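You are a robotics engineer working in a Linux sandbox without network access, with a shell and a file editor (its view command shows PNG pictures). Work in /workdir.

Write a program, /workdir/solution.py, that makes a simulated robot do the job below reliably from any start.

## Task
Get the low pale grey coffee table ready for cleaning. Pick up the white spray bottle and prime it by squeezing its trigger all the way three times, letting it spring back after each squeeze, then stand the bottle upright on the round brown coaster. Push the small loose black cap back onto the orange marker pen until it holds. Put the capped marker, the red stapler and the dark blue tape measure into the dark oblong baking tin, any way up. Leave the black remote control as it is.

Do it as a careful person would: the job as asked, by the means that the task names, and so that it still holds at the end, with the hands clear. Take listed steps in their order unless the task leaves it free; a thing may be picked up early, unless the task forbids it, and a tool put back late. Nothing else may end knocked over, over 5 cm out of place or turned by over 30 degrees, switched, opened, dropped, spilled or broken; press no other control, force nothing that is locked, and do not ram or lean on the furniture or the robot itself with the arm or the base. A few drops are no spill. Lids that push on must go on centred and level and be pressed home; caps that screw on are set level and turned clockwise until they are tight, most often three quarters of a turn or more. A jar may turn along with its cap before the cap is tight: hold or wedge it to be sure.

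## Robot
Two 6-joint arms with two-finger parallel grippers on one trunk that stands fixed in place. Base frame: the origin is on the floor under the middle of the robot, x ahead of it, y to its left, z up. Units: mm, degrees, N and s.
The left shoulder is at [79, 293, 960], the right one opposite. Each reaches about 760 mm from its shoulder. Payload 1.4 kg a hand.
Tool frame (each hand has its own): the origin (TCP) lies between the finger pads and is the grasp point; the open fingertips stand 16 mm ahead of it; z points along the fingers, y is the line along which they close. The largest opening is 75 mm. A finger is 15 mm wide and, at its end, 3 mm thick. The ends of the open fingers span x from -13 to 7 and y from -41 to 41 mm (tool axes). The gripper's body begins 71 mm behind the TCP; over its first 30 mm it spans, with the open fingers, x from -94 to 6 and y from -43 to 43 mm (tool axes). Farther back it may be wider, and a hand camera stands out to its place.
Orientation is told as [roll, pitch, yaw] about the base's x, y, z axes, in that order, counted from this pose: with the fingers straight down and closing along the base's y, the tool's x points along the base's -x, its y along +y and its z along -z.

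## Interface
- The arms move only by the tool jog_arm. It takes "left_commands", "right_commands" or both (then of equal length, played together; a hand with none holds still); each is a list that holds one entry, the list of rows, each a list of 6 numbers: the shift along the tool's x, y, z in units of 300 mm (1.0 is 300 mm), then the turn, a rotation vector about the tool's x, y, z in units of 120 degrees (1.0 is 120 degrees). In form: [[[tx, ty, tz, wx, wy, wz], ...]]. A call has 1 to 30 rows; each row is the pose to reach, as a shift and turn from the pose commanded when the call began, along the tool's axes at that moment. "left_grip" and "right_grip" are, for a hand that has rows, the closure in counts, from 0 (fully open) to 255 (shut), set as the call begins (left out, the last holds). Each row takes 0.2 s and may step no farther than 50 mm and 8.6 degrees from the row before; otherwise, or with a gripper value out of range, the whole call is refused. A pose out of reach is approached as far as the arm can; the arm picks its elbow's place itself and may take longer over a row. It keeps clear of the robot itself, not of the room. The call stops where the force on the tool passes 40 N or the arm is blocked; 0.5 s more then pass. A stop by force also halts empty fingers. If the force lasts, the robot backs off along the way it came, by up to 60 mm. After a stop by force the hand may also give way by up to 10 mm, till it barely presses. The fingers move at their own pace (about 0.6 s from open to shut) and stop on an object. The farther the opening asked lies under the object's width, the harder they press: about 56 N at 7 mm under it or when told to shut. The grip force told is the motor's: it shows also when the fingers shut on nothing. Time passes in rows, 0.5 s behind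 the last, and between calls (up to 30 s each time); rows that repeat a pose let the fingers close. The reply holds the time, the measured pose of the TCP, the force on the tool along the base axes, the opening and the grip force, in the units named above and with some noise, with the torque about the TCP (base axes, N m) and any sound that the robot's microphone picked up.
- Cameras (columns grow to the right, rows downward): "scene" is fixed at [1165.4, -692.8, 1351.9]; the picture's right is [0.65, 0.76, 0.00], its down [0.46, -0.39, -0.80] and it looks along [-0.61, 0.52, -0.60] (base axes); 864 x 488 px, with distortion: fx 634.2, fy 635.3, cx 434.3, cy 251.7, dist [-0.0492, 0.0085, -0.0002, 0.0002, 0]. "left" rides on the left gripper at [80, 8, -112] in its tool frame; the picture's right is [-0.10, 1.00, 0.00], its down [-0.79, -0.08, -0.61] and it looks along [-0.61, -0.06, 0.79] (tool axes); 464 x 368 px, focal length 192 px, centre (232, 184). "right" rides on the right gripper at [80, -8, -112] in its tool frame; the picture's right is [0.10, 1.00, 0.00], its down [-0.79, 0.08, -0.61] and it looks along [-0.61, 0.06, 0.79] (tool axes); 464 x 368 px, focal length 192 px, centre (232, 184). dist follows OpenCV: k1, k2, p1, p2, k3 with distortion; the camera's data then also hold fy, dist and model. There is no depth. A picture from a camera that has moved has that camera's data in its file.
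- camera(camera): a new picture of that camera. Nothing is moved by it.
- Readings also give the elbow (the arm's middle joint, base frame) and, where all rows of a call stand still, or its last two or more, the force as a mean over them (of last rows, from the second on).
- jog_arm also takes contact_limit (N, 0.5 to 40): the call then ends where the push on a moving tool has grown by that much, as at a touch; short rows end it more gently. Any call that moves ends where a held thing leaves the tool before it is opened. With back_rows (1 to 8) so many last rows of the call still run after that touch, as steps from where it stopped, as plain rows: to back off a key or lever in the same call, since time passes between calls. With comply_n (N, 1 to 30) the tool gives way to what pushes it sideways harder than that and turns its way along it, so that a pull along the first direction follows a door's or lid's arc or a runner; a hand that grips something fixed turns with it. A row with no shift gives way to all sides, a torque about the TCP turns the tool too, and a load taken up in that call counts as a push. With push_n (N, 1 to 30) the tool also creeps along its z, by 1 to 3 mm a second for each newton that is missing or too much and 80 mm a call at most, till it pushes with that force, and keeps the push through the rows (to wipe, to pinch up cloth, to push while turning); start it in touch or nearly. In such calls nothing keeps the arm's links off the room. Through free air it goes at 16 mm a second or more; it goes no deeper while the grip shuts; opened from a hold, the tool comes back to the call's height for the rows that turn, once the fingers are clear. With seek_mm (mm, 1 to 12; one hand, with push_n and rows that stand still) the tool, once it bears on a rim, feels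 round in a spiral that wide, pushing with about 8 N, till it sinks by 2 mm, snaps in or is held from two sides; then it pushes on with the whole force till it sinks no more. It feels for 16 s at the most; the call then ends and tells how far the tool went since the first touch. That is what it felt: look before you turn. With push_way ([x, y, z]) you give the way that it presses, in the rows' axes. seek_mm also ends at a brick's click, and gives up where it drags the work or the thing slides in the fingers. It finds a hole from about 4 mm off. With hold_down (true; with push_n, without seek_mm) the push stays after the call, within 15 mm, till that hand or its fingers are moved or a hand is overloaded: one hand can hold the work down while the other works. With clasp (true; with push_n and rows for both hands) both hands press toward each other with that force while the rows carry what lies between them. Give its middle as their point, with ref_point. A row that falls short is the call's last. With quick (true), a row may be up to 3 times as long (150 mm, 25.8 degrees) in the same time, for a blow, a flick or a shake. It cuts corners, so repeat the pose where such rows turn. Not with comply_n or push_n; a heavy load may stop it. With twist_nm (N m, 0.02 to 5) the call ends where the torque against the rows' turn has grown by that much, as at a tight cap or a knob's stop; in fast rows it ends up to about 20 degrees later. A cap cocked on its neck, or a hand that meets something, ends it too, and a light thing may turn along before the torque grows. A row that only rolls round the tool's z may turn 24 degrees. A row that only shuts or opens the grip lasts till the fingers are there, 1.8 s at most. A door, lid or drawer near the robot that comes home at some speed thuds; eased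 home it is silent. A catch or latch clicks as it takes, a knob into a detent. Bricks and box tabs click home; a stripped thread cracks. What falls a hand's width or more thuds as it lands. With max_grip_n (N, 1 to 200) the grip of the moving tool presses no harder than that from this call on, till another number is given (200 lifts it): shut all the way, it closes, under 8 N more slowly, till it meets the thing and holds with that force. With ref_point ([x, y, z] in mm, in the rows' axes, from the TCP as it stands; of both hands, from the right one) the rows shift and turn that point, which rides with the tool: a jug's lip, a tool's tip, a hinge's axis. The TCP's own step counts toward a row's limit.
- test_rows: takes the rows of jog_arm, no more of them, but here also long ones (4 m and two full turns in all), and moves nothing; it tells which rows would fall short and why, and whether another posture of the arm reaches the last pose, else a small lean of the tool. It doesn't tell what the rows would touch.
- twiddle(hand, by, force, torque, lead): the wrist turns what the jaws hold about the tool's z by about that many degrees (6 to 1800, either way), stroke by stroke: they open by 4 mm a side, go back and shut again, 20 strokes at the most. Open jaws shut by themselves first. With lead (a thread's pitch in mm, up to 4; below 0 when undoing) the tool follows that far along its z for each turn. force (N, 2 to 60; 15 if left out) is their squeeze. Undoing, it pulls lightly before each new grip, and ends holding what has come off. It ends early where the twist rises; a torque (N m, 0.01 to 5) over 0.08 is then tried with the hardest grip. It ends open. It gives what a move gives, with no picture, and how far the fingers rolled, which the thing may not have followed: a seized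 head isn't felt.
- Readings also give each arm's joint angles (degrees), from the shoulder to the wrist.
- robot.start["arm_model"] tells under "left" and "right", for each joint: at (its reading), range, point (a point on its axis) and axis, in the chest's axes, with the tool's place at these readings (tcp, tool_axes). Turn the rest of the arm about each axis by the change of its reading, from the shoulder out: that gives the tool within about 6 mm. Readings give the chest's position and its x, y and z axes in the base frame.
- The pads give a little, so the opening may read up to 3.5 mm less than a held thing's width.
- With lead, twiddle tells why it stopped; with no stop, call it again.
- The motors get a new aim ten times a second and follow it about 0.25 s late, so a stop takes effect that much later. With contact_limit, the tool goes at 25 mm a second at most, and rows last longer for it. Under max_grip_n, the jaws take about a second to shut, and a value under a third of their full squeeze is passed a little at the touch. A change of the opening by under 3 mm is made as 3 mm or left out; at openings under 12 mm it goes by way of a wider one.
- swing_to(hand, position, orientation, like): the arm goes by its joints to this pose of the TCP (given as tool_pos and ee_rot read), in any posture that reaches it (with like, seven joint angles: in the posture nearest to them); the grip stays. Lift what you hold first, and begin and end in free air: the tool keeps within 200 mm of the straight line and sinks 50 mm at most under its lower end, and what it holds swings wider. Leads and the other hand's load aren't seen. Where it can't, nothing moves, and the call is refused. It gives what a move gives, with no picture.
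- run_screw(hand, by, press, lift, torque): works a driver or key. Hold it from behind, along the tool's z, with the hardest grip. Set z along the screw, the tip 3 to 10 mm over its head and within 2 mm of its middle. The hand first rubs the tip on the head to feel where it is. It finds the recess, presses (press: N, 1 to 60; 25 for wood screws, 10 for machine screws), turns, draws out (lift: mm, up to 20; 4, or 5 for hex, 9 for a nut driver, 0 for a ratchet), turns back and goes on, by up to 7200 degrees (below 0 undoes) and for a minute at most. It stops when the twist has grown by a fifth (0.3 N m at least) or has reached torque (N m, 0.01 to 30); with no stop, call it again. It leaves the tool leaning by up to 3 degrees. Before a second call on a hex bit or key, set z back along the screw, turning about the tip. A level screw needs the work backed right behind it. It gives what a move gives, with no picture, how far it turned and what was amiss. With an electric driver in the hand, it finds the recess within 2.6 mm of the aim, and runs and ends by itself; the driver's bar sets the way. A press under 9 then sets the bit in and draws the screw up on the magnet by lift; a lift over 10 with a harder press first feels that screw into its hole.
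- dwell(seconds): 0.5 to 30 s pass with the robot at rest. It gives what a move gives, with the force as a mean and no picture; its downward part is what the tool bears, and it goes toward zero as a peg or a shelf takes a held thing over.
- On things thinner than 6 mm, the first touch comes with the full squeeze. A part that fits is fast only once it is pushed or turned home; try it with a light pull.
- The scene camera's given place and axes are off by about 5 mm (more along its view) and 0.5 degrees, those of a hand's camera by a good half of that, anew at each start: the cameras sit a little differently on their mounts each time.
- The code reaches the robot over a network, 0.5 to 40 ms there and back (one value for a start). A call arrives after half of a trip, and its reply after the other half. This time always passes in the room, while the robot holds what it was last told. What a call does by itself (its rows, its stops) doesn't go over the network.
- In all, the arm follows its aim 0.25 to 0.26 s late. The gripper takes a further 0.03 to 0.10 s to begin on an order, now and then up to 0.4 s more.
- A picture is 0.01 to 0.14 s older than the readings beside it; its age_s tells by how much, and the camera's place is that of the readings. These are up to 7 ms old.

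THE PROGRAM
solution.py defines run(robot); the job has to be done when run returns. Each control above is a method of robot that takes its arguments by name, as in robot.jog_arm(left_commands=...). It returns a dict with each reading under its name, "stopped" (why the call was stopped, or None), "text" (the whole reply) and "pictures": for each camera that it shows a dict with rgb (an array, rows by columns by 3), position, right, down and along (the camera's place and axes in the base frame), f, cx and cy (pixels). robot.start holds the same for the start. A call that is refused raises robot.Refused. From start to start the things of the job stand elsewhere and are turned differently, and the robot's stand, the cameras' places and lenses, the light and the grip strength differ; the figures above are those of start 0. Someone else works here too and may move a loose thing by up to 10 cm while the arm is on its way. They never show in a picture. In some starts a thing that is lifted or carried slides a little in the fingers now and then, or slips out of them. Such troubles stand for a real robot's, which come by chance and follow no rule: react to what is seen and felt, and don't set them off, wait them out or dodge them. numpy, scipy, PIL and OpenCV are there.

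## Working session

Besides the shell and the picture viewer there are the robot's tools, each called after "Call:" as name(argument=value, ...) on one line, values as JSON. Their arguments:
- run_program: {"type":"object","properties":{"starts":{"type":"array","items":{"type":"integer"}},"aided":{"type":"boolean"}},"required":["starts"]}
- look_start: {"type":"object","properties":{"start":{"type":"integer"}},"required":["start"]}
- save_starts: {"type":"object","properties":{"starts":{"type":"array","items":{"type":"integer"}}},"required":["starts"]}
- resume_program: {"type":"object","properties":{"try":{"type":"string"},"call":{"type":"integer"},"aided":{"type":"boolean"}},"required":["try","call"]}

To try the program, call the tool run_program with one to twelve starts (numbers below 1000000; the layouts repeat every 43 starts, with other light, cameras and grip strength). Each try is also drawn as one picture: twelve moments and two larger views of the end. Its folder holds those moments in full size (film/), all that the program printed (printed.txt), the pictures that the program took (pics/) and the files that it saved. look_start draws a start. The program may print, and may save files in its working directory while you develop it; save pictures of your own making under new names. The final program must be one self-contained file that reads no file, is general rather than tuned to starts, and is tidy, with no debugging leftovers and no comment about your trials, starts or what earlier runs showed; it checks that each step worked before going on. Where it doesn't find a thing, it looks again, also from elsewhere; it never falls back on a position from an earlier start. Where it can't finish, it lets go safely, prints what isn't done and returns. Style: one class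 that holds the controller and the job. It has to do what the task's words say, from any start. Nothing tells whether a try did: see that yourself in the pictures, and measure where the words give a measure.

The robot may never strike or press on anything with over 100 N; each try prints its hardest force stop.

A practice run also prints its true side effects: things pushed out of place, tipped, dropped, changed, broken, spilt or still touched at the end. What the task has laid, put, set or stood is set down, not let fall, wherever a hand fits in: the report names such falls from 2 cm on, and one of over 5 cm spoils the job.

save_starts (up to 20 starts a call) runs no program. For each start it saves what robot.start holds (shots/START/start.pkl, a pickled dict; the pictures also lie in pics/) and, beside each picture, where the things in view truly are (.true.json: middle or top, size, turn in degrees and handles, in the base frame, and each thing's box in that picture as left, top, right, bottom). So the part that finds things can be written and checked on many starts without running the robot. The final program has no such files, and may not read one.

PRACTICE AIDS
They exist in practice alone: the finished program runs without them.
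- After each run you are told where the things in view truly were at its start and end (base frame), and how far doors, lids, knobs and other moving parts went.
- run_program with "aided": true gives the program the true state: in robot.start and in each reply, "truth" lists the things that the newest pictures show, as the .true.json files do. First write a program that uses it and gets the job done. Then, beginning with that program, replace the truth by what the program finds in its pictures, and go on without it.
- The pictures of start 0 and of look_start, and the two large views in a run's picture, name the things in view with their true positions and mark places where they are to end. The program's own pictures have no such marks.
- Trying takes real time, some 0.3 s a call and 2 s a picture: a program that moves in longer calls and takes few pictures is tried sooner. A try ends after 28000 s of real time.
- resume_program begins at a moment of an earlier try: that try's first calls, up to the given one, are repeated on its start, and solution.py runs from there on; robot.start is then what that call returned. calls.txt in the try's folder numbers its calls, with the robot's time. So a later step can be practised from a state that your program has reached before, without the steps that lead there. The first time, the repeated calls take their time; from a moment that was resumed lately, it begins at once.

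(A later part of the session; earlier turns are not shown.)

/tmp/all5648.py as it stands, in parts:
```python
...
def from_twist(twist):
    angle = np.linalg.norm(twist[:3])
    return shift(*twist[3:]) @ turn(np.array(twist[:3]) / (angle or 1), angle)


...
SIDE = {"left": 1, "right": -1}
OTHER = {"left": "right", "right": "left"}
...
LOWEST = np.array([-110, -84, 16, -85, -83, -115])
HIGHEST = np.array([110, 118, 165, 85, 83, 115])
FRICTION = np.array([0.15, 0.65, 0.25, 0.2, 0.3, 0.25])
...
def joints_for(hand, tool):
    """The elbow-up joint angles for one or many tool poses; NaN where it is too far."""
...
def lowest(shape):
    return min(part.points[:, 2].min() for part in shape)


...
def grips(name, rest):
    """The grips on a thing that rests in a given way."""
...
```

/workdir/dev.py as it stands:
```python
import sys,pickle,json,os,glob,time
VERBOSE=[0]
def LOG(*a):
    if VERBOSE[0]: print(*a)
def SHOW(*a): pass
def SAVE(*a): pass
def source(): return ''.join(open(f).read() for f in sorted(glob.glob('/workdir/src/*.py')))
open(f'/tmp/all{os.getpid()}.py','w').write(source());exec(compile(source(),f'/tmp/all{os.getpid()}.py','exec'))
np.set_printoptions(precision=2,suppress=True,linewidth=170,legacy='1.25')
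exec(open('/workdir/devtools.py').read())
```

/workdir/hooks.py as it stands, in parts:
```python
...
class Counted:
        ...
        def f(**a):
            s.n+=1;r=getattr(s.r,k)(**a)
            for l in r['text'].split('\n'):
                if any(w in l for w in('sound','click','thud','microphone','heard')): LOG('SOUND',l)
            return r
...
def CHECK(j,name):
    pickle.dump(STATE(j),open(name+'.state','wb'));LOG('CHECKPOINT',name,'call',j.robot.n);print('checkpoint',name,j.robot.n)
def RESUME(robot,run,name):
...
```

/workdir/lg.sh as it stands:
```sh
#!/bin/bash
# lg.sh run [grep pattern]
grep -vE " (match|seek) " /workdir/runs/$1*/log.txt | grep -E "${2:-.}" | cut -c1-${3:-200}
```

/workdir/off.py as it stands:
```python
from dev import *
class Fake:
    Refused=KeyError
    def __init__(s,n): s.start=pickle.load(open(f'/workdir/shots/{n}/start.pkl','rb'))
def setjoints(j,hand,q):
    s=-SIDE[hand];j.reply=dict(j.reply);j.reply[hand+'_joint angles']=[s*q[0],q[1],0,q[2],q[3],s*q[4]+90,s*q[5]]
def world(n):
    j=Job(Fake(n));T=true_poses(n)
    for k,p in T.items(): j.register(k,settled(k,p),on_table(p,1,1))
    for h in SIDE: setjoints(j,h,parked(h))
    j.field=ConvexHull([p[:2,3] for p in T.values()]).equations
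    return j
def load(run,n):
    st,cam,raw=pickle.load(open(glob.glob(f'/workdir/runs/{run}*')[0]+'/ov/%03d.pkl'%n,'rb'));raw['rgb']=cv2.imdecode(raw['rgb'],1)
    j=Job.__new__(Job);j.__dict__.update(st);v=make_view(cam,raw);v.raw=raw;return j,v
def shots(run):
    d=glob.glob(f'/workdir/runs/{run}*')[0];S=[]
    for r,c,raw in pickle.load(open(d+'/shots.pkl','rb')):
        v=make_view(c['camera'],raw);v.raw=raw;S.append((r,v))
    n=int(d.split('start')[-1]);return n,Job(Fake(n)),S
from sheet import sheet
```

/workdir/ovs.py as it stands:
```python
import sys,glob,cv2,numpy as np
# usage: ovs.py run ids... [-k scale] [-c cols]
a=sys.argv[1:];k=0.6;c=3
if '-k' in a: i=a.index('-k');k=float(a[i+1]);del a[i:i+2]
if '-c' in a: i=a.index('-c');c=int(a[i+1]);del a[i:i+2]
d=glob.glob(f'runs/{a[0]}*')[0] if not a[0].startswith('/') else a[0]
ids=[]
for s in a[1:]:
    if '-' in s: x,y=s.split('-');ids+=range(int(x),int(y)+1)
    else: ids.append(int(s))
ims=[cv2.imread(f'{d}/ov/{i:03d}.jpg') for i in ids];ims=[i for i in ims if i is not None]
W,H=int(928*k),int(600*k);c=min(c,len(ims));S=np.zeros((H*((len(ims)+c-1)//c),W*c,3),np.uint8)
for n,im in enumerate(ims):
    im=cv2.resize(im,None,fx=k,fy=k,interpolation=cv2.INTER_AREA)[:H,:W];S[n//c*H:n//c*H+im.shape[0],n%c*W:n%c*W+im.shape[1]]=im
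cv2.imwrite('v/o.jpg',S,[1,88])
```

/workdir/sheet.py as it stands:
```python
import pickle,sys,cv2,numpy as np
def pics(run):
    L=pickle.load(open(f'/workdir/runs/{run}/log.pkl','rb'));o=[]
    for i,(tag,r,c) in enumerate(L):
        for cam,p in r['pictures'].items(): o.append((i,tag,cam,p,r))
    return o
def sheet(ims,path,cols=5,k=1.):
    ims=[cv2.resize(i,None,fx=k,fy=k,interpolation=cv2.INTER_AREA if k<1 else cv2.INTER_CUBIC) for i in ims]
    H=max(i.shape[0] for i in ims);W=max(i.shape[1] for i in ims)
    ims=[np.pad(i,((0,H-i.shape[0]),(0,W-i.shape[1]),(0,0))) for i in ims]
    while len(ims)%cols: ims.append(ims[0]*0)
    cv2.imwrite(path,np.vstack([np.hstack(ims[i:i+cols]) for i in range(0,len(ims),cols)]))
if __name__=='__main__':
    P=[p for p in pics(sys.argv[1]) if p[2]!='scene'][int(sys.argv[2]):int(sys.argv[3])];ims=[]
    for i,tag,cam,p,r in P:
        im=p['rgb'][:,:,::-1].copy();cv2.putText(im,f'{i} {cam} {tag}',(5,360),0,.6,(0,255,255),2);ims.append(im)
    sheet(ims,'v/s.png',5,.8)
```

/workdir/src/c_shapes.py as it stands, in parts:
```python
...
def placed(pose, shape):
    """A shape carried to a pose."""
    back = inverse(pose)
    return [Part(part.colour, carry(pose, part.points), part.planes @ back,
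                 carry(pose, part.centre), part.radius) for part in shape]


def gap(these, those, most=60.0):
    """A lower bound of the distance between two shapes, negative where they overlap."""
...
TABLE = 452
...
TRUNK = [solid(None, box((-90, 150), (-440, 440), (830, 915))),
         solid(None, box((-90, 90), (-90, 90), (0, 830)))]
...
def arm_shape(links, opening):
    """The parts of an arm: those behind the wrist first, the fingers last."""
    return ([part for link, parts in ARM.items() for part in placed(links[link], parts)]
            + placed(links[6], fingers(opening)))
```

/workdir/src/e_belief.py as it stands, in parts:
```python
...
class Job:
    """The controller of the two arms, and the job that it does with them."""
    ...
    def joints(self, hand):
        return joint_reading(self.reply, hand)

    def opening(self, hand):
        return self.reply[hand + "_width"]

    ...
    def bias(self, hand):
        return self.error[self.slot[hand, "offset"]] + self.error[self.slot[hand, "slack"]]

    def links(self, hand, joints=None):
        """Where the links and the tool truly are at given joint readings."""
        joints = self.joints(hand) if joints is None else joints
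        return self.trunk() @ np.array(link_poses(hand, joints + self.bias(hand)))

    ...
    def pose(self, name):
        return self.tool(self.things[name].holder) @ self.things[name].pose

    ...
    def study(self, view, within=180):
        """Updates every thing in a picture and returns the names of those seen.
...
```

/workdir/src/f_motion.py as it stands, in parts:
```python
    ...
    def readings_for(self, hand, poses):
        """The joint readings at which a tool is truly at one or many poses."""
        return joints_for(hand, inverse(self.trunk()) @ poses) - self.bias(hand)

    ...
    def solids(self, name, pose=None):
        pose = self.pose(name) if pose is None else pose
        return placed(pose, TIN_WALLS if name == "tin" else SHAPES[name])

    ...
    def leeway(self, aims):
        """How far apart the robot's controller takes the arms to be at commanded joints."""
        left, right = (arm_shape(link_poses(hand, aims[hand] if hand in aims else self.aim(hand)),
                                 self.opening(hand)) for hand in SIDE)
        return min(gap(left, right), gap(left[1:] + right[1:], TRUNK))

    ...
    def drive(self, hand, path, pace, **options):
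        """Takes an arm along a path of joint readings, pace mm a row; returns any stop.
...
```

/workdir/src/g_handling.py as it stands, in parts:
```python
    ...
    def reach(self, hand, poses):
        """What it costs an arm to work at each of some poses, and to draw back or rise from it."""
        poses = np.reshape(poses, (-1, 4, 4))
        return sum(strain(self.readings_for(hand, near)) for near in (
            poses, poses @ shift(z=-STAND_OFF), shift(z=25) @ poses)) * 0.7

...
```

```bash
cd /workdir; sed -i "s/;print('checkpoint',name,j.robot.n)//" hooks.py; ./lg.sh 021_start0 "TROUBLE|take|lay|width|ready|squeez|STOP|CHECK|SOUND|short" 170 | awk '$1<330' | cut -c1-170 | head -44; echo; ./lg.sh 021_start4 "TROUBLE|take|lay|width|ready|STOP|SOUND|short|glide" 170 | sed -n 13,32p
```

```text
  35.2 CHECKPOINT primebottle call 41
  35.2 ready bottle 0.44
  56.6 take bottle left off [-0.08  0.22 -0.12  1.06  0.09  1.01] grip [  0. 140.   0.   0.   0. 254.]
  57.9 width 23.9 25 55.8
  64.1 squeeze plan 1.6 [ 510. -120.  502.]
  79.2 SOUND heard: click
  82.1 squeezed 50.4
  84.7 SOUND heard: click
  87.5 squeezed 49.9
  90.1 SOUND heard: click
  92.3 squeezed 49.4
  97.3 CHECKPOINT standbottle call 92
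 109.2 lay bottle left off [ 0.18 -0.31  0.04 -1.01 -0.43  0.85]
 109.2 TROUBLE row 1 steps farther than a row can; nothing moved [('stand_bottle', 1551), ('lay', 1440), ('send', 976), ('f', 1858), ('call', 68), ('_answer', 54)]
 117.9 lay bottle left off [ 0.33 -0.46  0.14 -3.4  -2.34  0.34]
 117.9 TROUBLE row 1 steps farther than a row can; nothing moved [('stand_bottle', 1551), ('lay', 1440), ('send', 976), ('f', 1858), ('call', 68), ('_answer', 54)]
 127.2 lay bottle left off [ 0.24 -0.7  -0.41 -6.81 -2.11 -4.11]
 127.2 TROUBLE row 1 steps farther than a row can; nothing moved [('stand_bottle', 1551), ('lay', 1440), ('send', 976), ('f', 1858), ('call', 68), ('_answer', 54)]
 137.3 lay bottle left off [-0.08  0.33  0.19  2.52  0.9   2.5 ]
 137.3 TROUBLE row 1 steps farther than a row can; nothing moved [('stand_bottle', 1551), ('lay', 1440), ('send', 976), ('f', 1858), ('call', 68), ('_answer', 54)]
 146.4 lay bottle left off [-0.12  0.37 -0.02  4.57  1.    1.35]
 146.4 TROUBLE row 1 steps farther than a row can; nothing moved [('stand_bottle', 1551), ('lay', 1440), ('send', 976), ('f', 1858), ('call', 68), ('_answer', 54)]
 154.5 lay bottle left off [-0.13  0.36  0.06  1.86 -0.3   1.67]
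 154.5 TROUBLE row 1 steps farther than a row can; nothing moved [('empty_hands', 1782), ('lay', 1440), ('send', 976), ('f', 1858), ('call', 68), ('_answer', 54)]
 166.7 lay bottle left off [-0.04 -0.54 -0.26 -3.18  0.57 -0.06]
 166.7 TROUBLE row 1 steps farther than a row can; nothing moved [('empty_hands', 1782), ('lay', 1440), ('send', 976), ('f', 1858), ('call', 68), ('_answer', 54)]
 176.2 lay bottle left off [ 0.1  -0.17 -0.02  2.17 -0.57  1.59]
 176.2 TROUBLE row 1 steps farther than a row can; nothing moved [('empty_hands', 1782), ('lay', 1440), ('send', 976), ('f', 1858), ('call', 68), ('_answer', 54)]
 187.1 lay bottle left off [ 0.03  0.   -0.13  1.37  0.07  2.21]
 187.1 TROUBLE row 1 steps farther than a row can; nothing moved [('empty_hands', 1782), ('lay', 1440), ('send', 976), ('f', 1858), ('call', 68), ('_answer', 54)]
 197.8 lay bottle left off [ 0.04  0.16  0.23  2.78 -0.26  1.4 ]
 197.8 TROUBLE row 1 steps farther than a row can; nothing moved [('empty_hands', 1782), ('lay', 1440), ('send', 976), ('f', 1858), ('call', 68), ('_answer', 54)]
 197.8 CHECKPOINT cappen call 244
 197.8 ready pen inf
 215.0 take pen right off [ 0.13 -0.01  0.08 -0.22 -0.3   0.53] grip [  0.  80.   0. -12.   0.  10.]
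 216.3 width 12.5 13.6 55.9
 229.6 lay pen right off [ 0.43  0.1  -0.17  0.93 -0.9   0.37]
 234.0 ready pen inf
 247.8 take pen right off [-0.17 -0.46 -0.17 -2.4   1.24  1.66] grip [  0.  90.   0. -11.   0.  10.]
 248.9 width 12.5 13.6 55.8
 261.6 lay pen right off [ 0.71  0.22 -0.49  0.69  0.38  0.06]
 266.1 ready pen inf
 276.5 take pen right off [-0.02 -0.08 -0.01 -0.95  1.28  0.27] grip [  0.  90.   0. -11.   0.  10.]
 277.8 width 12.7 13.6 56.6

  35.8 ready bottle inf
  35.8 TROUBLE no way to get hold of the bottle [('stand_bottle', 1545), ('fetch', 1472), ('ready', 1462)]
  35.8 ready bottle inf
  35.8 TROUBLE no way to get hold of the bottle [('stand_bottle', 1545), ('fetch', 1472), ('ready', 1462)]
  35.8 ready bottle inf
  35.8 TROUBLE no way to get hold of the bottle [('stand_bottle', 1545), ('fetch', 1472), ('ready', 1462)]
  35.8 ready bottle inf
  35.8 TROUBLE no way to get hold of the bottle [('stand_bottle', 1545), ('fetch', 1472), ('ready', 1462)]
  35.8 ready bottle inf
  35.8 TROUBLE no way to get hold of the bottle [('stand_bottle', 1545), ('fetch', 1472), ('ready', 1462)]
  35.8 ready pen 0.49
  35.8 ready cap 0.02
  35.8 ready pen 0.49
  55.9 glide right 1.9 0.4
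  57.7 glide right 4.7 0.3
  58.9 glide right 4.3 0.6
  60.0 glide right 4.0 0.8
  61.1 glide right 3.7 0.7
  63.0 take pen right off [ 1.34  0.07 -0.28  5.84 -6.76  5.6 ] grip [  0.  80.   0. -12.   0. -46.]
  63.0 TROUBLE the fingers didn't get round the pen [('cap_pen', 1696), ('fetch_pen_and_cap', 1578), ('fetch', 1472), ('take', 1406)]
```

```bash
cd /workdir && cat > drv.py <<'EOF'
import sys,json,glob,numpy as np
np.set_printoptions(precision=1,suppress=True,linewidth=200)
t0,t1=float(sys.argv[2]),float(sys.argv[3])
for l in open(glob.glob(f'runs/{sys.argv[1]}*')[0]+'/drive.txt'):
    h,held,s,g,a,act,way,u,t=json.loads(l)
    if t0<=t<=t1: print(t,h,held,'goal',np.array(g),'goal-act',np.subtract(g,act),'aim-act',np.subtract(a,act))
EOF
python drv.py 021_start4 50 64; python - <<'EOF'
import json,glob,numpy as np
np.set_printoptions(precision=2,suppress=True,linewidth=200)
R=[json.loads(l) for f in glob.glob('/workdir/runs/021*/drive.txt') for l in open(f)]
for name in (None,'bottle','stapler','tape','pen','cap'):
    r=[x for x in R if x[1]==name]
    d=np.array([np.subtract(x[4],x[5]) for x in r]);w=np.array([x[6] for x in r]);u=np.array([x[7] for x in r])
    out=[]
    for k in range(6):
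        A=np.c_[w[:,k],u[:,k],np.ones(len(r))][:,[0,1] if name else [0,1,2]];c=np.linalg.lstsq(A,d[:,k],rcond=None)[0];out.append((*c.round(2),round(np.std(d[:,k]-A@c),2)))
    print(name,len(r),[tuple(map(float,o)) for o in out])
EOF
```

```text
53.8 right None goal [32.1 78.3 90.9  4.   4.8 19.3] goal-act [-0.   0.4 -0.6  0.4  0.3 -0.2] aim-act [ 0.2  1.  -0.8 -0.   0.2  0.1]
55.9 right None goal [31.4 86.7 80.8  5.6  4.6 18.4] goal-act [-0.1 -0.1  0.   0.4  0.1 -0. ] aim-act [-0.1  0.9 -0.8  0.8  0.3 -0.4]
57.7 right None goal [31.1 91.3 75.4  6.6  4.6 18.3] goal-act [-0.2  0.4  0.2 -0.3 -0.   0.1] aim-act [-0.3  1.3 -0.6  0.5  0.3 -0.4]
58.9 right None goal [31.2 91.3 75.4  6.6  4.6 18.3] goal-act [-0.1  0.2  0.2  0.1  0.2  0.1] aim-act [-0.4  1.5  0.1  0.2  0.4 -0.3]
60.0 right None goal [31.2 91.3 75.4  6.6  4.6 18.3] goal-act [-0.   0.1  0.1  0.5  0.4  0.1] aim-act [-0.4  1.6  0.2  1.1  0.8 -0.3]
61.1 right None goal [31.2 91.3 75.4  6.6  4.6 18.3] goal-act [-0.1 -0.   0.2  0.4  0.3 -0. ] aim-act [-0.5  1.5  0.5  1.4  1.1 -0.3]
63.0 right None goal [31.1 95.6 70.   7.6  4.6 18.2] goal-act [-0.2  0.9  0.1 -0.7  1.3 -0.4] aim-act [-0.7  2.5  0.1  0.8  2.4 -0.7]
None 433 [(0.16, 14.77, -0.01, 0.13), (0.77, 0.07, -0.01, 0.36), (0.26, 2.3, 0.22, 0.38), (0.24, -0.17, -0.05, 0.37), (0.27, 0.09, -0.03, 0.25), (0.25, 2.28, -0.03, 0.2)]
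bottle 192 [(0.1, 0.94, 0.1), (0.85, 7.99, 0.44), (0.41, 8.13, 0.42), (0.94, 6.71, 1.25), (0.3, 8.2, 0.35), (0.17, 14.0, 0.21)]
stapler 30 [(0.1, 4.52, 0.11), (0.93, 2.32, 0.38), (0.32, 2.51, 0.54), (0.16, 2.49, 0.43), (0.28, 2.18, 0.15), (0.09, 1.49, 0.16)]
tape 12 [(0.08, -35.1, 0.08), (0.9, 2.52, 0.43), (0.4, 1.05, 0.64), (0.15, 2.75, 0.61), (0.19, 2.74, 0.24), (0.21, -23.56, 0.15)]
pen 179 [(0.17, 27.79, 0.25), (0.93, 0.35, 0.38), (0.32, -0.84, 0.53), (0.04, -0.95, 0.79), (0.33, -0.28, 0.58), (0.22, 17.45, 0.27)]
cap 13 [(0.21, 114.82, 0.16), (0.7, 0.07, 0.18), (0.31, -4.09, 0.28), (0.1, -0.82, 0.54), (0.36, 0.39, 0.16), (0.05, -1.58, 0.19)]
```

```bash
cd /workdir && awk '$1>36 && $1<66' runs/021_start4/log.txt | grep -E "PIC|match .* (pen|fingers)|seek" | head -14; python ovs.py 021_start4 18-19 -k 0.7 -c 2; grep -E "sightings|elect" runs/021_start4/log.txt | cut -c1-200
```

```text
  53.8 match right pen (0.89, 1.0, 0.2)
  53.8 seek right stapler 0.81 (array([ 423., -152.,  452.]), -173)
  53.8 PIC 18 right
  55.9 match right pen (0.93, 1.0, 1.4)
  55.9 seek right stapler 0.76 (array([ 399., -140.,  452.]), -175)
  55.9 PIC 19 right
  65.7 match scene pen (0.58, 0.41, 0.9)
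  65.7 match scene pen (0.64, 0.41, 1.0)
  65.7 seek scene remote 0.75 (array([ 688., -232.,  452.]), 61)
  65.7 PIC 20 scene
  32.1 sightings {'bottle': 2, 'stapler': 7, 'pen': 6, 'tin': 6, 'coaster': 6}
  32.1 sightings {'bottle': 5, 'stapler': 9, 'pen': 9, 'tin': 9, 'coaster': 7}
  32.1 elect bottle [(1.58, 699.0, 143.0, 84), (1.64, 710.0, 151.0, 83)]
  32.1 elect stapler [(2.24, 474.0, -178.0, -166), (0.76, 470.0, -187.0, 13)]
  32.1 elect pen [(2.53, 436.0, -80.0, 15), (2.09, 428.0, -81.0, -165)]
  32.1 elect coaster [(2.6, 635.0, -79.0, 0)]
  32.1 elect tin [(1.96, 419.0, 153.0, 7), (1.87, 411.0, 146.0, 6), (1.98, 423.0, 151.0, -174), (-0.11, 387.0, 152.0, 8)]
  32.1 elect tape [(0.92, 393.0, 300.0, 133), (0.84, 388.0, 296.0, -44), (0.77, 396.0, 304.0, -41)]
  32.1 elect remote [(1.86, 698.0, -227.0, 61), (1.92, 703.0, -236.0, 59)]
  32.1 elect cap [(3.24, 319.0, -30.0, -168), (3.36, 315.0, -23.0, 139), (3.36, 320.0, -24.0, 116), (3.26, 321.0, -27.0, 127), (3.45, 318.0, -25.0, 93), (3.34, 320.0, -25.0, -128), (3.35, 322.0, -26.0
  32.1 sightings {'bottle': 6, 'stapler': 8, 'pen': 9, 'coaster': 7, 'tin': 9, 'tape': 7, 'remote': 8, 'cap': 6}
```

View /workdir/v/o.jpg

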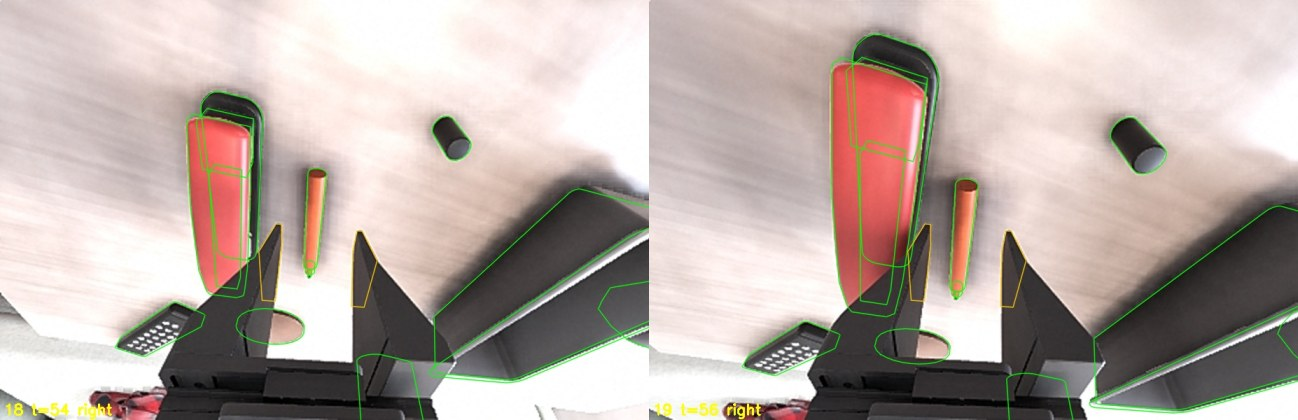

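```bash
cd /workdir && cat >> off.py <<'EOF'
class Halt(Exception): pass
class Dry:
    """follows commands exactly; stops at a picture"""
    Refused=KeyError;n=0
    def __init__(s,j): s.j=j
    def test_rows(s,**k): return {'text':''}
    def camera(s,**k): raise Halt
    def dwell(s,**k): return s.j.reply
    def swing_to(s,**k): return s.j.reply
    def jog_arm(s,**k):
        j=s.j;old=j.reply
        for h in SIDE:
            if h+'_commands' in k:
                r=np.array(k[h+'_commands'][0][-1]);P=j.arms[h].command@from_twist(np.r_[r[3:]*120,r[:3]*300]);setjoints(j,h,joints_for(h,P)-FRICTION*j.arms[h].way)
            if h+'_grip' in k: j.reply=dict(j.reply);j.reply[h+'_width']=max(75*(1-k[h+'_grip']/255),j.arms[h].width if j.arms[h].held else 0)
        new=dict(j.reply,stopped=None,text='');j.reply=old;return new
def dry(run,n):
    if isinstance(n,str): j=Job.__new__(Job);j.__dict__.update(pickle.load(open(glob.glob(f'/workdir/runs/{run}*')[0]+f'/{n}.state','rb')))
    else: j,v=load(run,n);j.study(v)
    j.robot=Dry(j);return j
def explain(j,hand,q):
    L=j.links(hand,q);arm=arm_shape(L,j.opening(hand))[1:]+placed(L[6],j.load(hand))
    o={'trunk':TRUNK,'arm':arm_shape(j.links(OTHER[hand]),j.opening(OTHER[hand]))}|{n:j.solids(n) for n,t in j.things.items() if t.holder!=hand}
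    return {k:round(gap(arm,p)) for k,p in o.items() if gap(arm,p)<60},'low',round(lowest(arm)-TABLE),'leeway',round(j.leeway({hand:q}))
def spy():
    old=Job.route
    def route(s,hand,goal):
        try: return old(s,hand,goal)
        except RuntimeError: print('NOPATH',hand,s.joints(hand).round(),explain(s,hand,s.joints(hand)),goal.round(),explain(s,hand,goal));raise
    Job.route=route
EOF
cat > t_a.py <<'EOF'
from off import *
spy()
def go(j,f):
    try: f()
    except (Halt,RuntimeError) as e: print('->',repr(e))
j=dry('021_start4',20);go(j,j.cap_pen)
j=dry('021_start4','primebottle');P=j.pose('bottle');G=grips('bottle',0);E=np.array([g.entry for g in G])
print(P[:3,3],j.error[j.slot['trunk']],j.bias('left'),j.bias('right'))
for h in SIDE:
    q=j.readings_for(h,P@E);ok=np.isfinite(q).all(1);sp=np.minimum(q-LOWEST,HIGHEST-q).min(1);k=np.argsort(-np.nan_to_num(sp,nan=-99))[:3];print(h,ok.sum(),np.isfinite(j.reach(h,P@E)).sum(),q[k].round())
EOF
timeout 300 python t_a.py; ./lg.sh 021_start2 "TROUBLE|take|lay|ready|STOP|SOUND|short|line up|slide|seat|push|pull|mating" 180 | awk '$1>120' | cut -c1-180 | head -40
```

```text
-> Halt()
[700.95 142.46 451.89] [ -0.44  -0.87   0.06 -12.15   9.41  -6.66] [ 0.16 -1.05  0.81 -2.67  0.15  0.8 ] [-1.53 -0.67 -0.03 -1.82 -2.84 -3.46]
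left 0 0 [[ -5.  nan  nan  nan  29. -89.]
 [ -5.  nan  nan  nan  29. -89.]
 [ -5.  nan  nan  nan  29. -89.]]
right 0 0 [[ 41.  nan  nan  nan  22. -37.]
 [ 41.  nan  nan  nan  22. -37.]
 [ 41.  nan  nan  nan  22. -37.]]
 129.1 take pen right off [ 0.24  0.29 -0.42  2.27 -1.43  2.28] grip [  0.  80.   0. -12.   0. -46.]
 132.1 ready cap 0.0
 168.4 take cap left off [ 0.39 -1.51 -0.13 -6.46  8.4  14.08] grip [-174.   47.    0.    0.    0.   10.]
 168.4 TROUBLE the fingers didn't get round the cap [('cap_pen', 1696), ('fetch_pen_and_cap', 1578), ('fetch', 1472), ('take', 1406)]
 171.1 ready cap 0.0
 171.1 ready cap 0.0
 179.3 TROUBLE a pose is out of reach [('cap_pen', 1696), ('fetch_pen_and_cap', 1578), ('fetch', 1472), ('take', 1399), ('glide', 1020), ('line', 1014)]
 179.3 ready cap 0.0
 179.3 ready cap 0.0
 195.7 take cap left off [-0.33  0.12 -0.19  0.28  1.25 -0.11] grip [-156.   90.    0.    0.    0.   10.]
 198.5 mating plan 6.01 (array([ 38.94,  57.3 , 102.08,  -0.82, -50.71, -27.89]), array([-0.81, 64.65, 95.31, 48.89, 55.19, -9.91]))
 198.5 TROUBLE no free path [('cap_pen', 1697), ('line_up', 1634), ('make_way', 1134), ('move', 1089), ('route', 1067)]
 201.8 mating plan 6.17 (array([ 42.94,  75.61,  77.81,  26.16, -46.24, -44.31]), array([  7.02,  87.54, 103.62,  19.14,  68.7 , -41.38]))
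 201.8 TROUBLE no free path [('cap_pen', 1697), ('line_up', 1634), ('make_way', 1134), ('move', 1089), ('route', 1067)]
 205.7 mating plan 6.23 (array([ 46.42,  67.88,  80.24,  25.54, -38.59, -33.59]), array([ 13.75,  83.88, 108.36,  39.29,  66.06, -88.8 ]))
 232.9 line up 9.9 56.3
 235.6 line up 0.1 37.5
 237.4 line up 0.6 26.1
 239.2 slide [ 0.2 19.3]
 240.7 slide [ 0.4 13. ]
 242.6 slide [ 0.4 10.5]
 243.9 seat [0.7 8.2]
 250.2 seat [0.7 8.9]
 256.6 seat [0.4 8.3]
 264.0 TROUBLE the cap doesn't hold [('cap_pen', 1699)]
 277.5 lay cap left off [-0.31  0.04 -0.03  0.75 -0.81  0.73]
 294.6 lay pen right off [ 0.04  0.4  -0.01 -0.46  0.32 -2.53]
 298.9 TROUBLE the pen has no cap on [('<lambda>', 1793), ('stow', 1738)]
 298.9 TROUBLE the pen has no cap on [('<lambda>', 1793), ('stow', 1738)]
 298.9 TROUBLE the pen has no cap on [('<lambda>', 1793), ('stow', 1738)]
 298.9 TROUBLE the pen has no cap on [('<lambda>', 1793), ('stow', 1738)]
 298.9 TROUBLE the pen has no cap on [('<lambda>', 1793), ('stow', 1738)]
 298.9 ready stapler 3.7
 316.9 take stapler left off [ 0.18 -0.14 -0.21 -0.24  0.23  0.63] grip [-174.    0.   47.    0.    0.   44.]
 329.9 lay stapler left off [ 0.2  -0.13  0.15 -1.47  0.14  0.17]
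 334.2 left hand would fall short: row 5, 6, 7, 8, 9, 10 (row 5: the arm would meet the robot's body; short by 11.0 mm and 0.0 degrees; no clear posture reaches the last pose from 
 334.2 TROUBLE the arm can't follow its path [('<lambda>', 1795), ('stow', 1739), ('locate', 1283), ('find', 1264), ('withdraw', 1763), ('line', 1015), ('drive', 1002), ('send', 97
 334.2 left hand would fall short: row 5, 6, 7, 8, 9, 10 (row 5: the arm would meet the robot's body; short by 11.0 mm and 0.0 degrees; no clear posture reaches the last pose from 
 334.2 TROUBLE the arm can't follow its path [('withdraw', 1763), ('line', 1015), ('drive', 1002), ('send', 975)]
 334.2 ready tape 2.42
```

```bash
cd /workdir && awk '$1>925' runs/021_start0/log.txt | grep -E "TROUBLE|take|lay|width|ready|STOP|SOUND|seek .* stapler|glide" | cut -c1-130 | head -32; echo; awk '$1>132 && $1<170' runs/021_start2/log.txt | grep -vE "match" | cut -c1-130; python drv.py 021_start2 132 170 | cut -c1-170;  awk '$1>329 && $1<335' runs/021_start2/log.txt | grep -E "tin|tape" | cut -c1-100|head; ./lg.sh 021_start1 "take bottle"
```

```text
 928.3 glide right 0.7 0.7
 930.0 glide right 1.7 0.2
 931.4 glide right 4.0 0.2
 932.5 glide right 2.1 0.2
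 933.7 glide right 3.0 0.3
 935.8 take stapler right off [ 0.25  0.4   0.13  3.66 -0.85  0.1 ] grip [  0. 160.   0.   0.   0.  44.]
 937.0 width 35.1 35.5 56.5
 939.1 glide right 3.5 0.5
 941.5 STOP stopped in row 8 (right hand): the held thing left the tool; the commanded pose is now the measured one []
 941.5 TROUBLE the stapler slipped from the fingers [('<lambda>', 1794), ('stow', 1745), ('lay', 1429), ('move', 1089), ('drive', 
 945.4 seek right stapler 0 None
 947.8 seek right stapler 0.58 (array([ 423., -187.,  470.]), -36)
 950.2 seek right stapler 0.64 (array([ 445., -182.,  470.]), -36)
 953.5 seek right stapler 0.72 (array([ 436., -185.,  470.]), -37)
 955.7 seek right stapler 0.75 (array([ 438., -183.,  470.]), -38)
 955.7 ready stapler inf
 955.7 TROUBLE no way to get hold of the stapler [('<lambda>', 1794), ('stow', 1741), ('fetch', 1472), ('ready', 1462)]
 955.7 ready stapler inf
 955.7 TROUBLE no way to get hold of the stapler [('<lambda>', 1794), ('stow', 1741), ('fetch', 1472), ('ready', 1462)]
 955.7 ready stapler inf
 955.7 TROUBLE no way to get hold of the stapler [('<lambda>', 1794), ('stow', 1741), ('fetch', 1472), ('ready', 1462)]
 955.7 ready tape 4.79
 960.0 TROUBLE no free path [('<lambda>', 1795), ('stow', 1741), ('fetch', 1472), ('take', 1396), ('move', 1089), ('route', 1067)]
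 960.0 ready tape 4.79
 971.7 TROUBLE no free path [('<lambda>', 1795), ('stow', 1741), ('fetch', 1472), ('take', 1396), ('move', 1089), ('route', 1067)]
 971.7 ready tape 4.79
 983.3 TROUBLE no free path [('<lambda>', 1795), ('stow', 1741), ('fetch', 1472), ('take', 1396), ('move', 1089), ('route', 1067)]
 983.3 ready tape 4.79
 996.4 TROUBLE no free path [('<lambda>', 1795), ('stow', 1741), ('fetch', 1472), ('take', 1396), ('move', 1089), ('route', 1067)]
 996.4 ready tape 4.79
1008.3 TROUBLE no free path [('<lambda>', 1795), ('stow', 1741), ('fetch', 1472), ('take', 1396), ('move', 1089), ('route', 1067)]

 132.1 glide right 3.9 0.8
 132.1 PIC 30 right
 132.1 ready cap 0.0
 143.7 PIC 31 left
 161.4 glide left 2.4 0.4
 161.4 PIC 32 left
 163.0 glide left 8.5 1.0
 164.3 glide left 6.9 1.0
 165.4 glide left 5.7 0.9
 166.5 glide left 6.1 0.6
 168.4 take cap left off [ 0.39 -1.51 -0.13 -6.46  8.4  14.08] grip [-174.   47.    0.    0.    0.   10.]
 168.4 TROUBLE the fingers didn't get round the cap [('cap_pen', 1696), ('fetch_pen_and_cap', 1578), ('fetch', 1472), ('take', 140
132.1 right pen goal [47.9 94.1 61.4 16.7  2.4 33. ] goal-act [ 0.  -1.   1.6 -1.4 -0.1 -0.1] aim-act [-0.1 -1.1  0.7 -0.6 -0.  -0.1]
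135.3 right pen goal [ 30.4  93.6  43.2  34.7  -4.7 -13.9] goal-act [-0.1  0.8 -1.4  0.7  0.3  0.2] aim-act [-0.3  1.  -1.2  0.5 -0.4 -0.4]
143.7 left None goal [-52.7  70.7 113.3  -4.8   0.7  64.4] goal-act [ 0.   0.2 -0.6 -0.1  0.1  0.4] aim-act [-0.3  0.8 -0.2 -0.4 -0.4  0.3]
161.4 left None goal [-36.   78.8 112.3 -11.4   0.6 -87.6] goal-act [ 0.  -0.3  0.4  0.   0.3 -0.2] aim-act [ 0.1  0.5  0.2 -0.4 -0.2 -0.4]
163.0 left None goal [-36.6  83.8 108.3 -12.4   0.5 -88.2] goal-act [ 0.1  0.7  0.2  0.1 -0.3  0.2] aim-act [-0.1  1.2 -0.1 -0.3  0.2 -0.2]
164.3 left None goal [-36.6  83.8 108.3 -12.4   0.5 -88.1] goal-act [-0.1  0.6  0.   0.4 -0.3  0.1] aim-act [ 0.1  1.8  0.4  0.5 -0.7  0.4]
165.4 left None goal [-36.6  83.8 108.3 -12.4   0.5 -88.1] goal-act [-0.1  0.6 -0.2  0.5 -0.3 -0. ] aim-act [ 0.1  2.3  0.2  1.  -1.   0.4]
166.5 left None goal [-36.6  83.8 108.3 -12.4   0.5 -88.1] goal-act [-0.1  0.4  0.5 -0.3 -0.3 -0. ] aim-act [ 0.   2.7  0.2  0.7 -1.3  0.4]
168.4 left None goal [-36.6  87.6 104.7 -12.7   0.5 -88.1] goal-act [ 0.3  2.7 -0.2 -2.9 -1.5  0.2] aim-act [ 0.4  5.4  0.1 -2.6 -2.8  0.5]
 334.2 match left tin (0.48, 0.66, 0.7)
 334.2 match left tape (0.92, 0.83, 0.4)
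 334.2 match left tin (0.4, 0.64, 0.1)
 334.2 seek left tin 0.62 (array([360., 212., 452.]), -5)
 334.2 CHECKPOINT puttape call 294
 334.2 match scene tin (0.77, 0.78, 0.3)
 334.2 match scene tape (0.92, 0.54, 0.0)
 334.2 ready tape 2.42
  60.6 take bottle left off [ 0.11  0.32 -0.08  2.55 -1.83  1.72] grip [-159.    0.   85.    0.    0.  254.]
```

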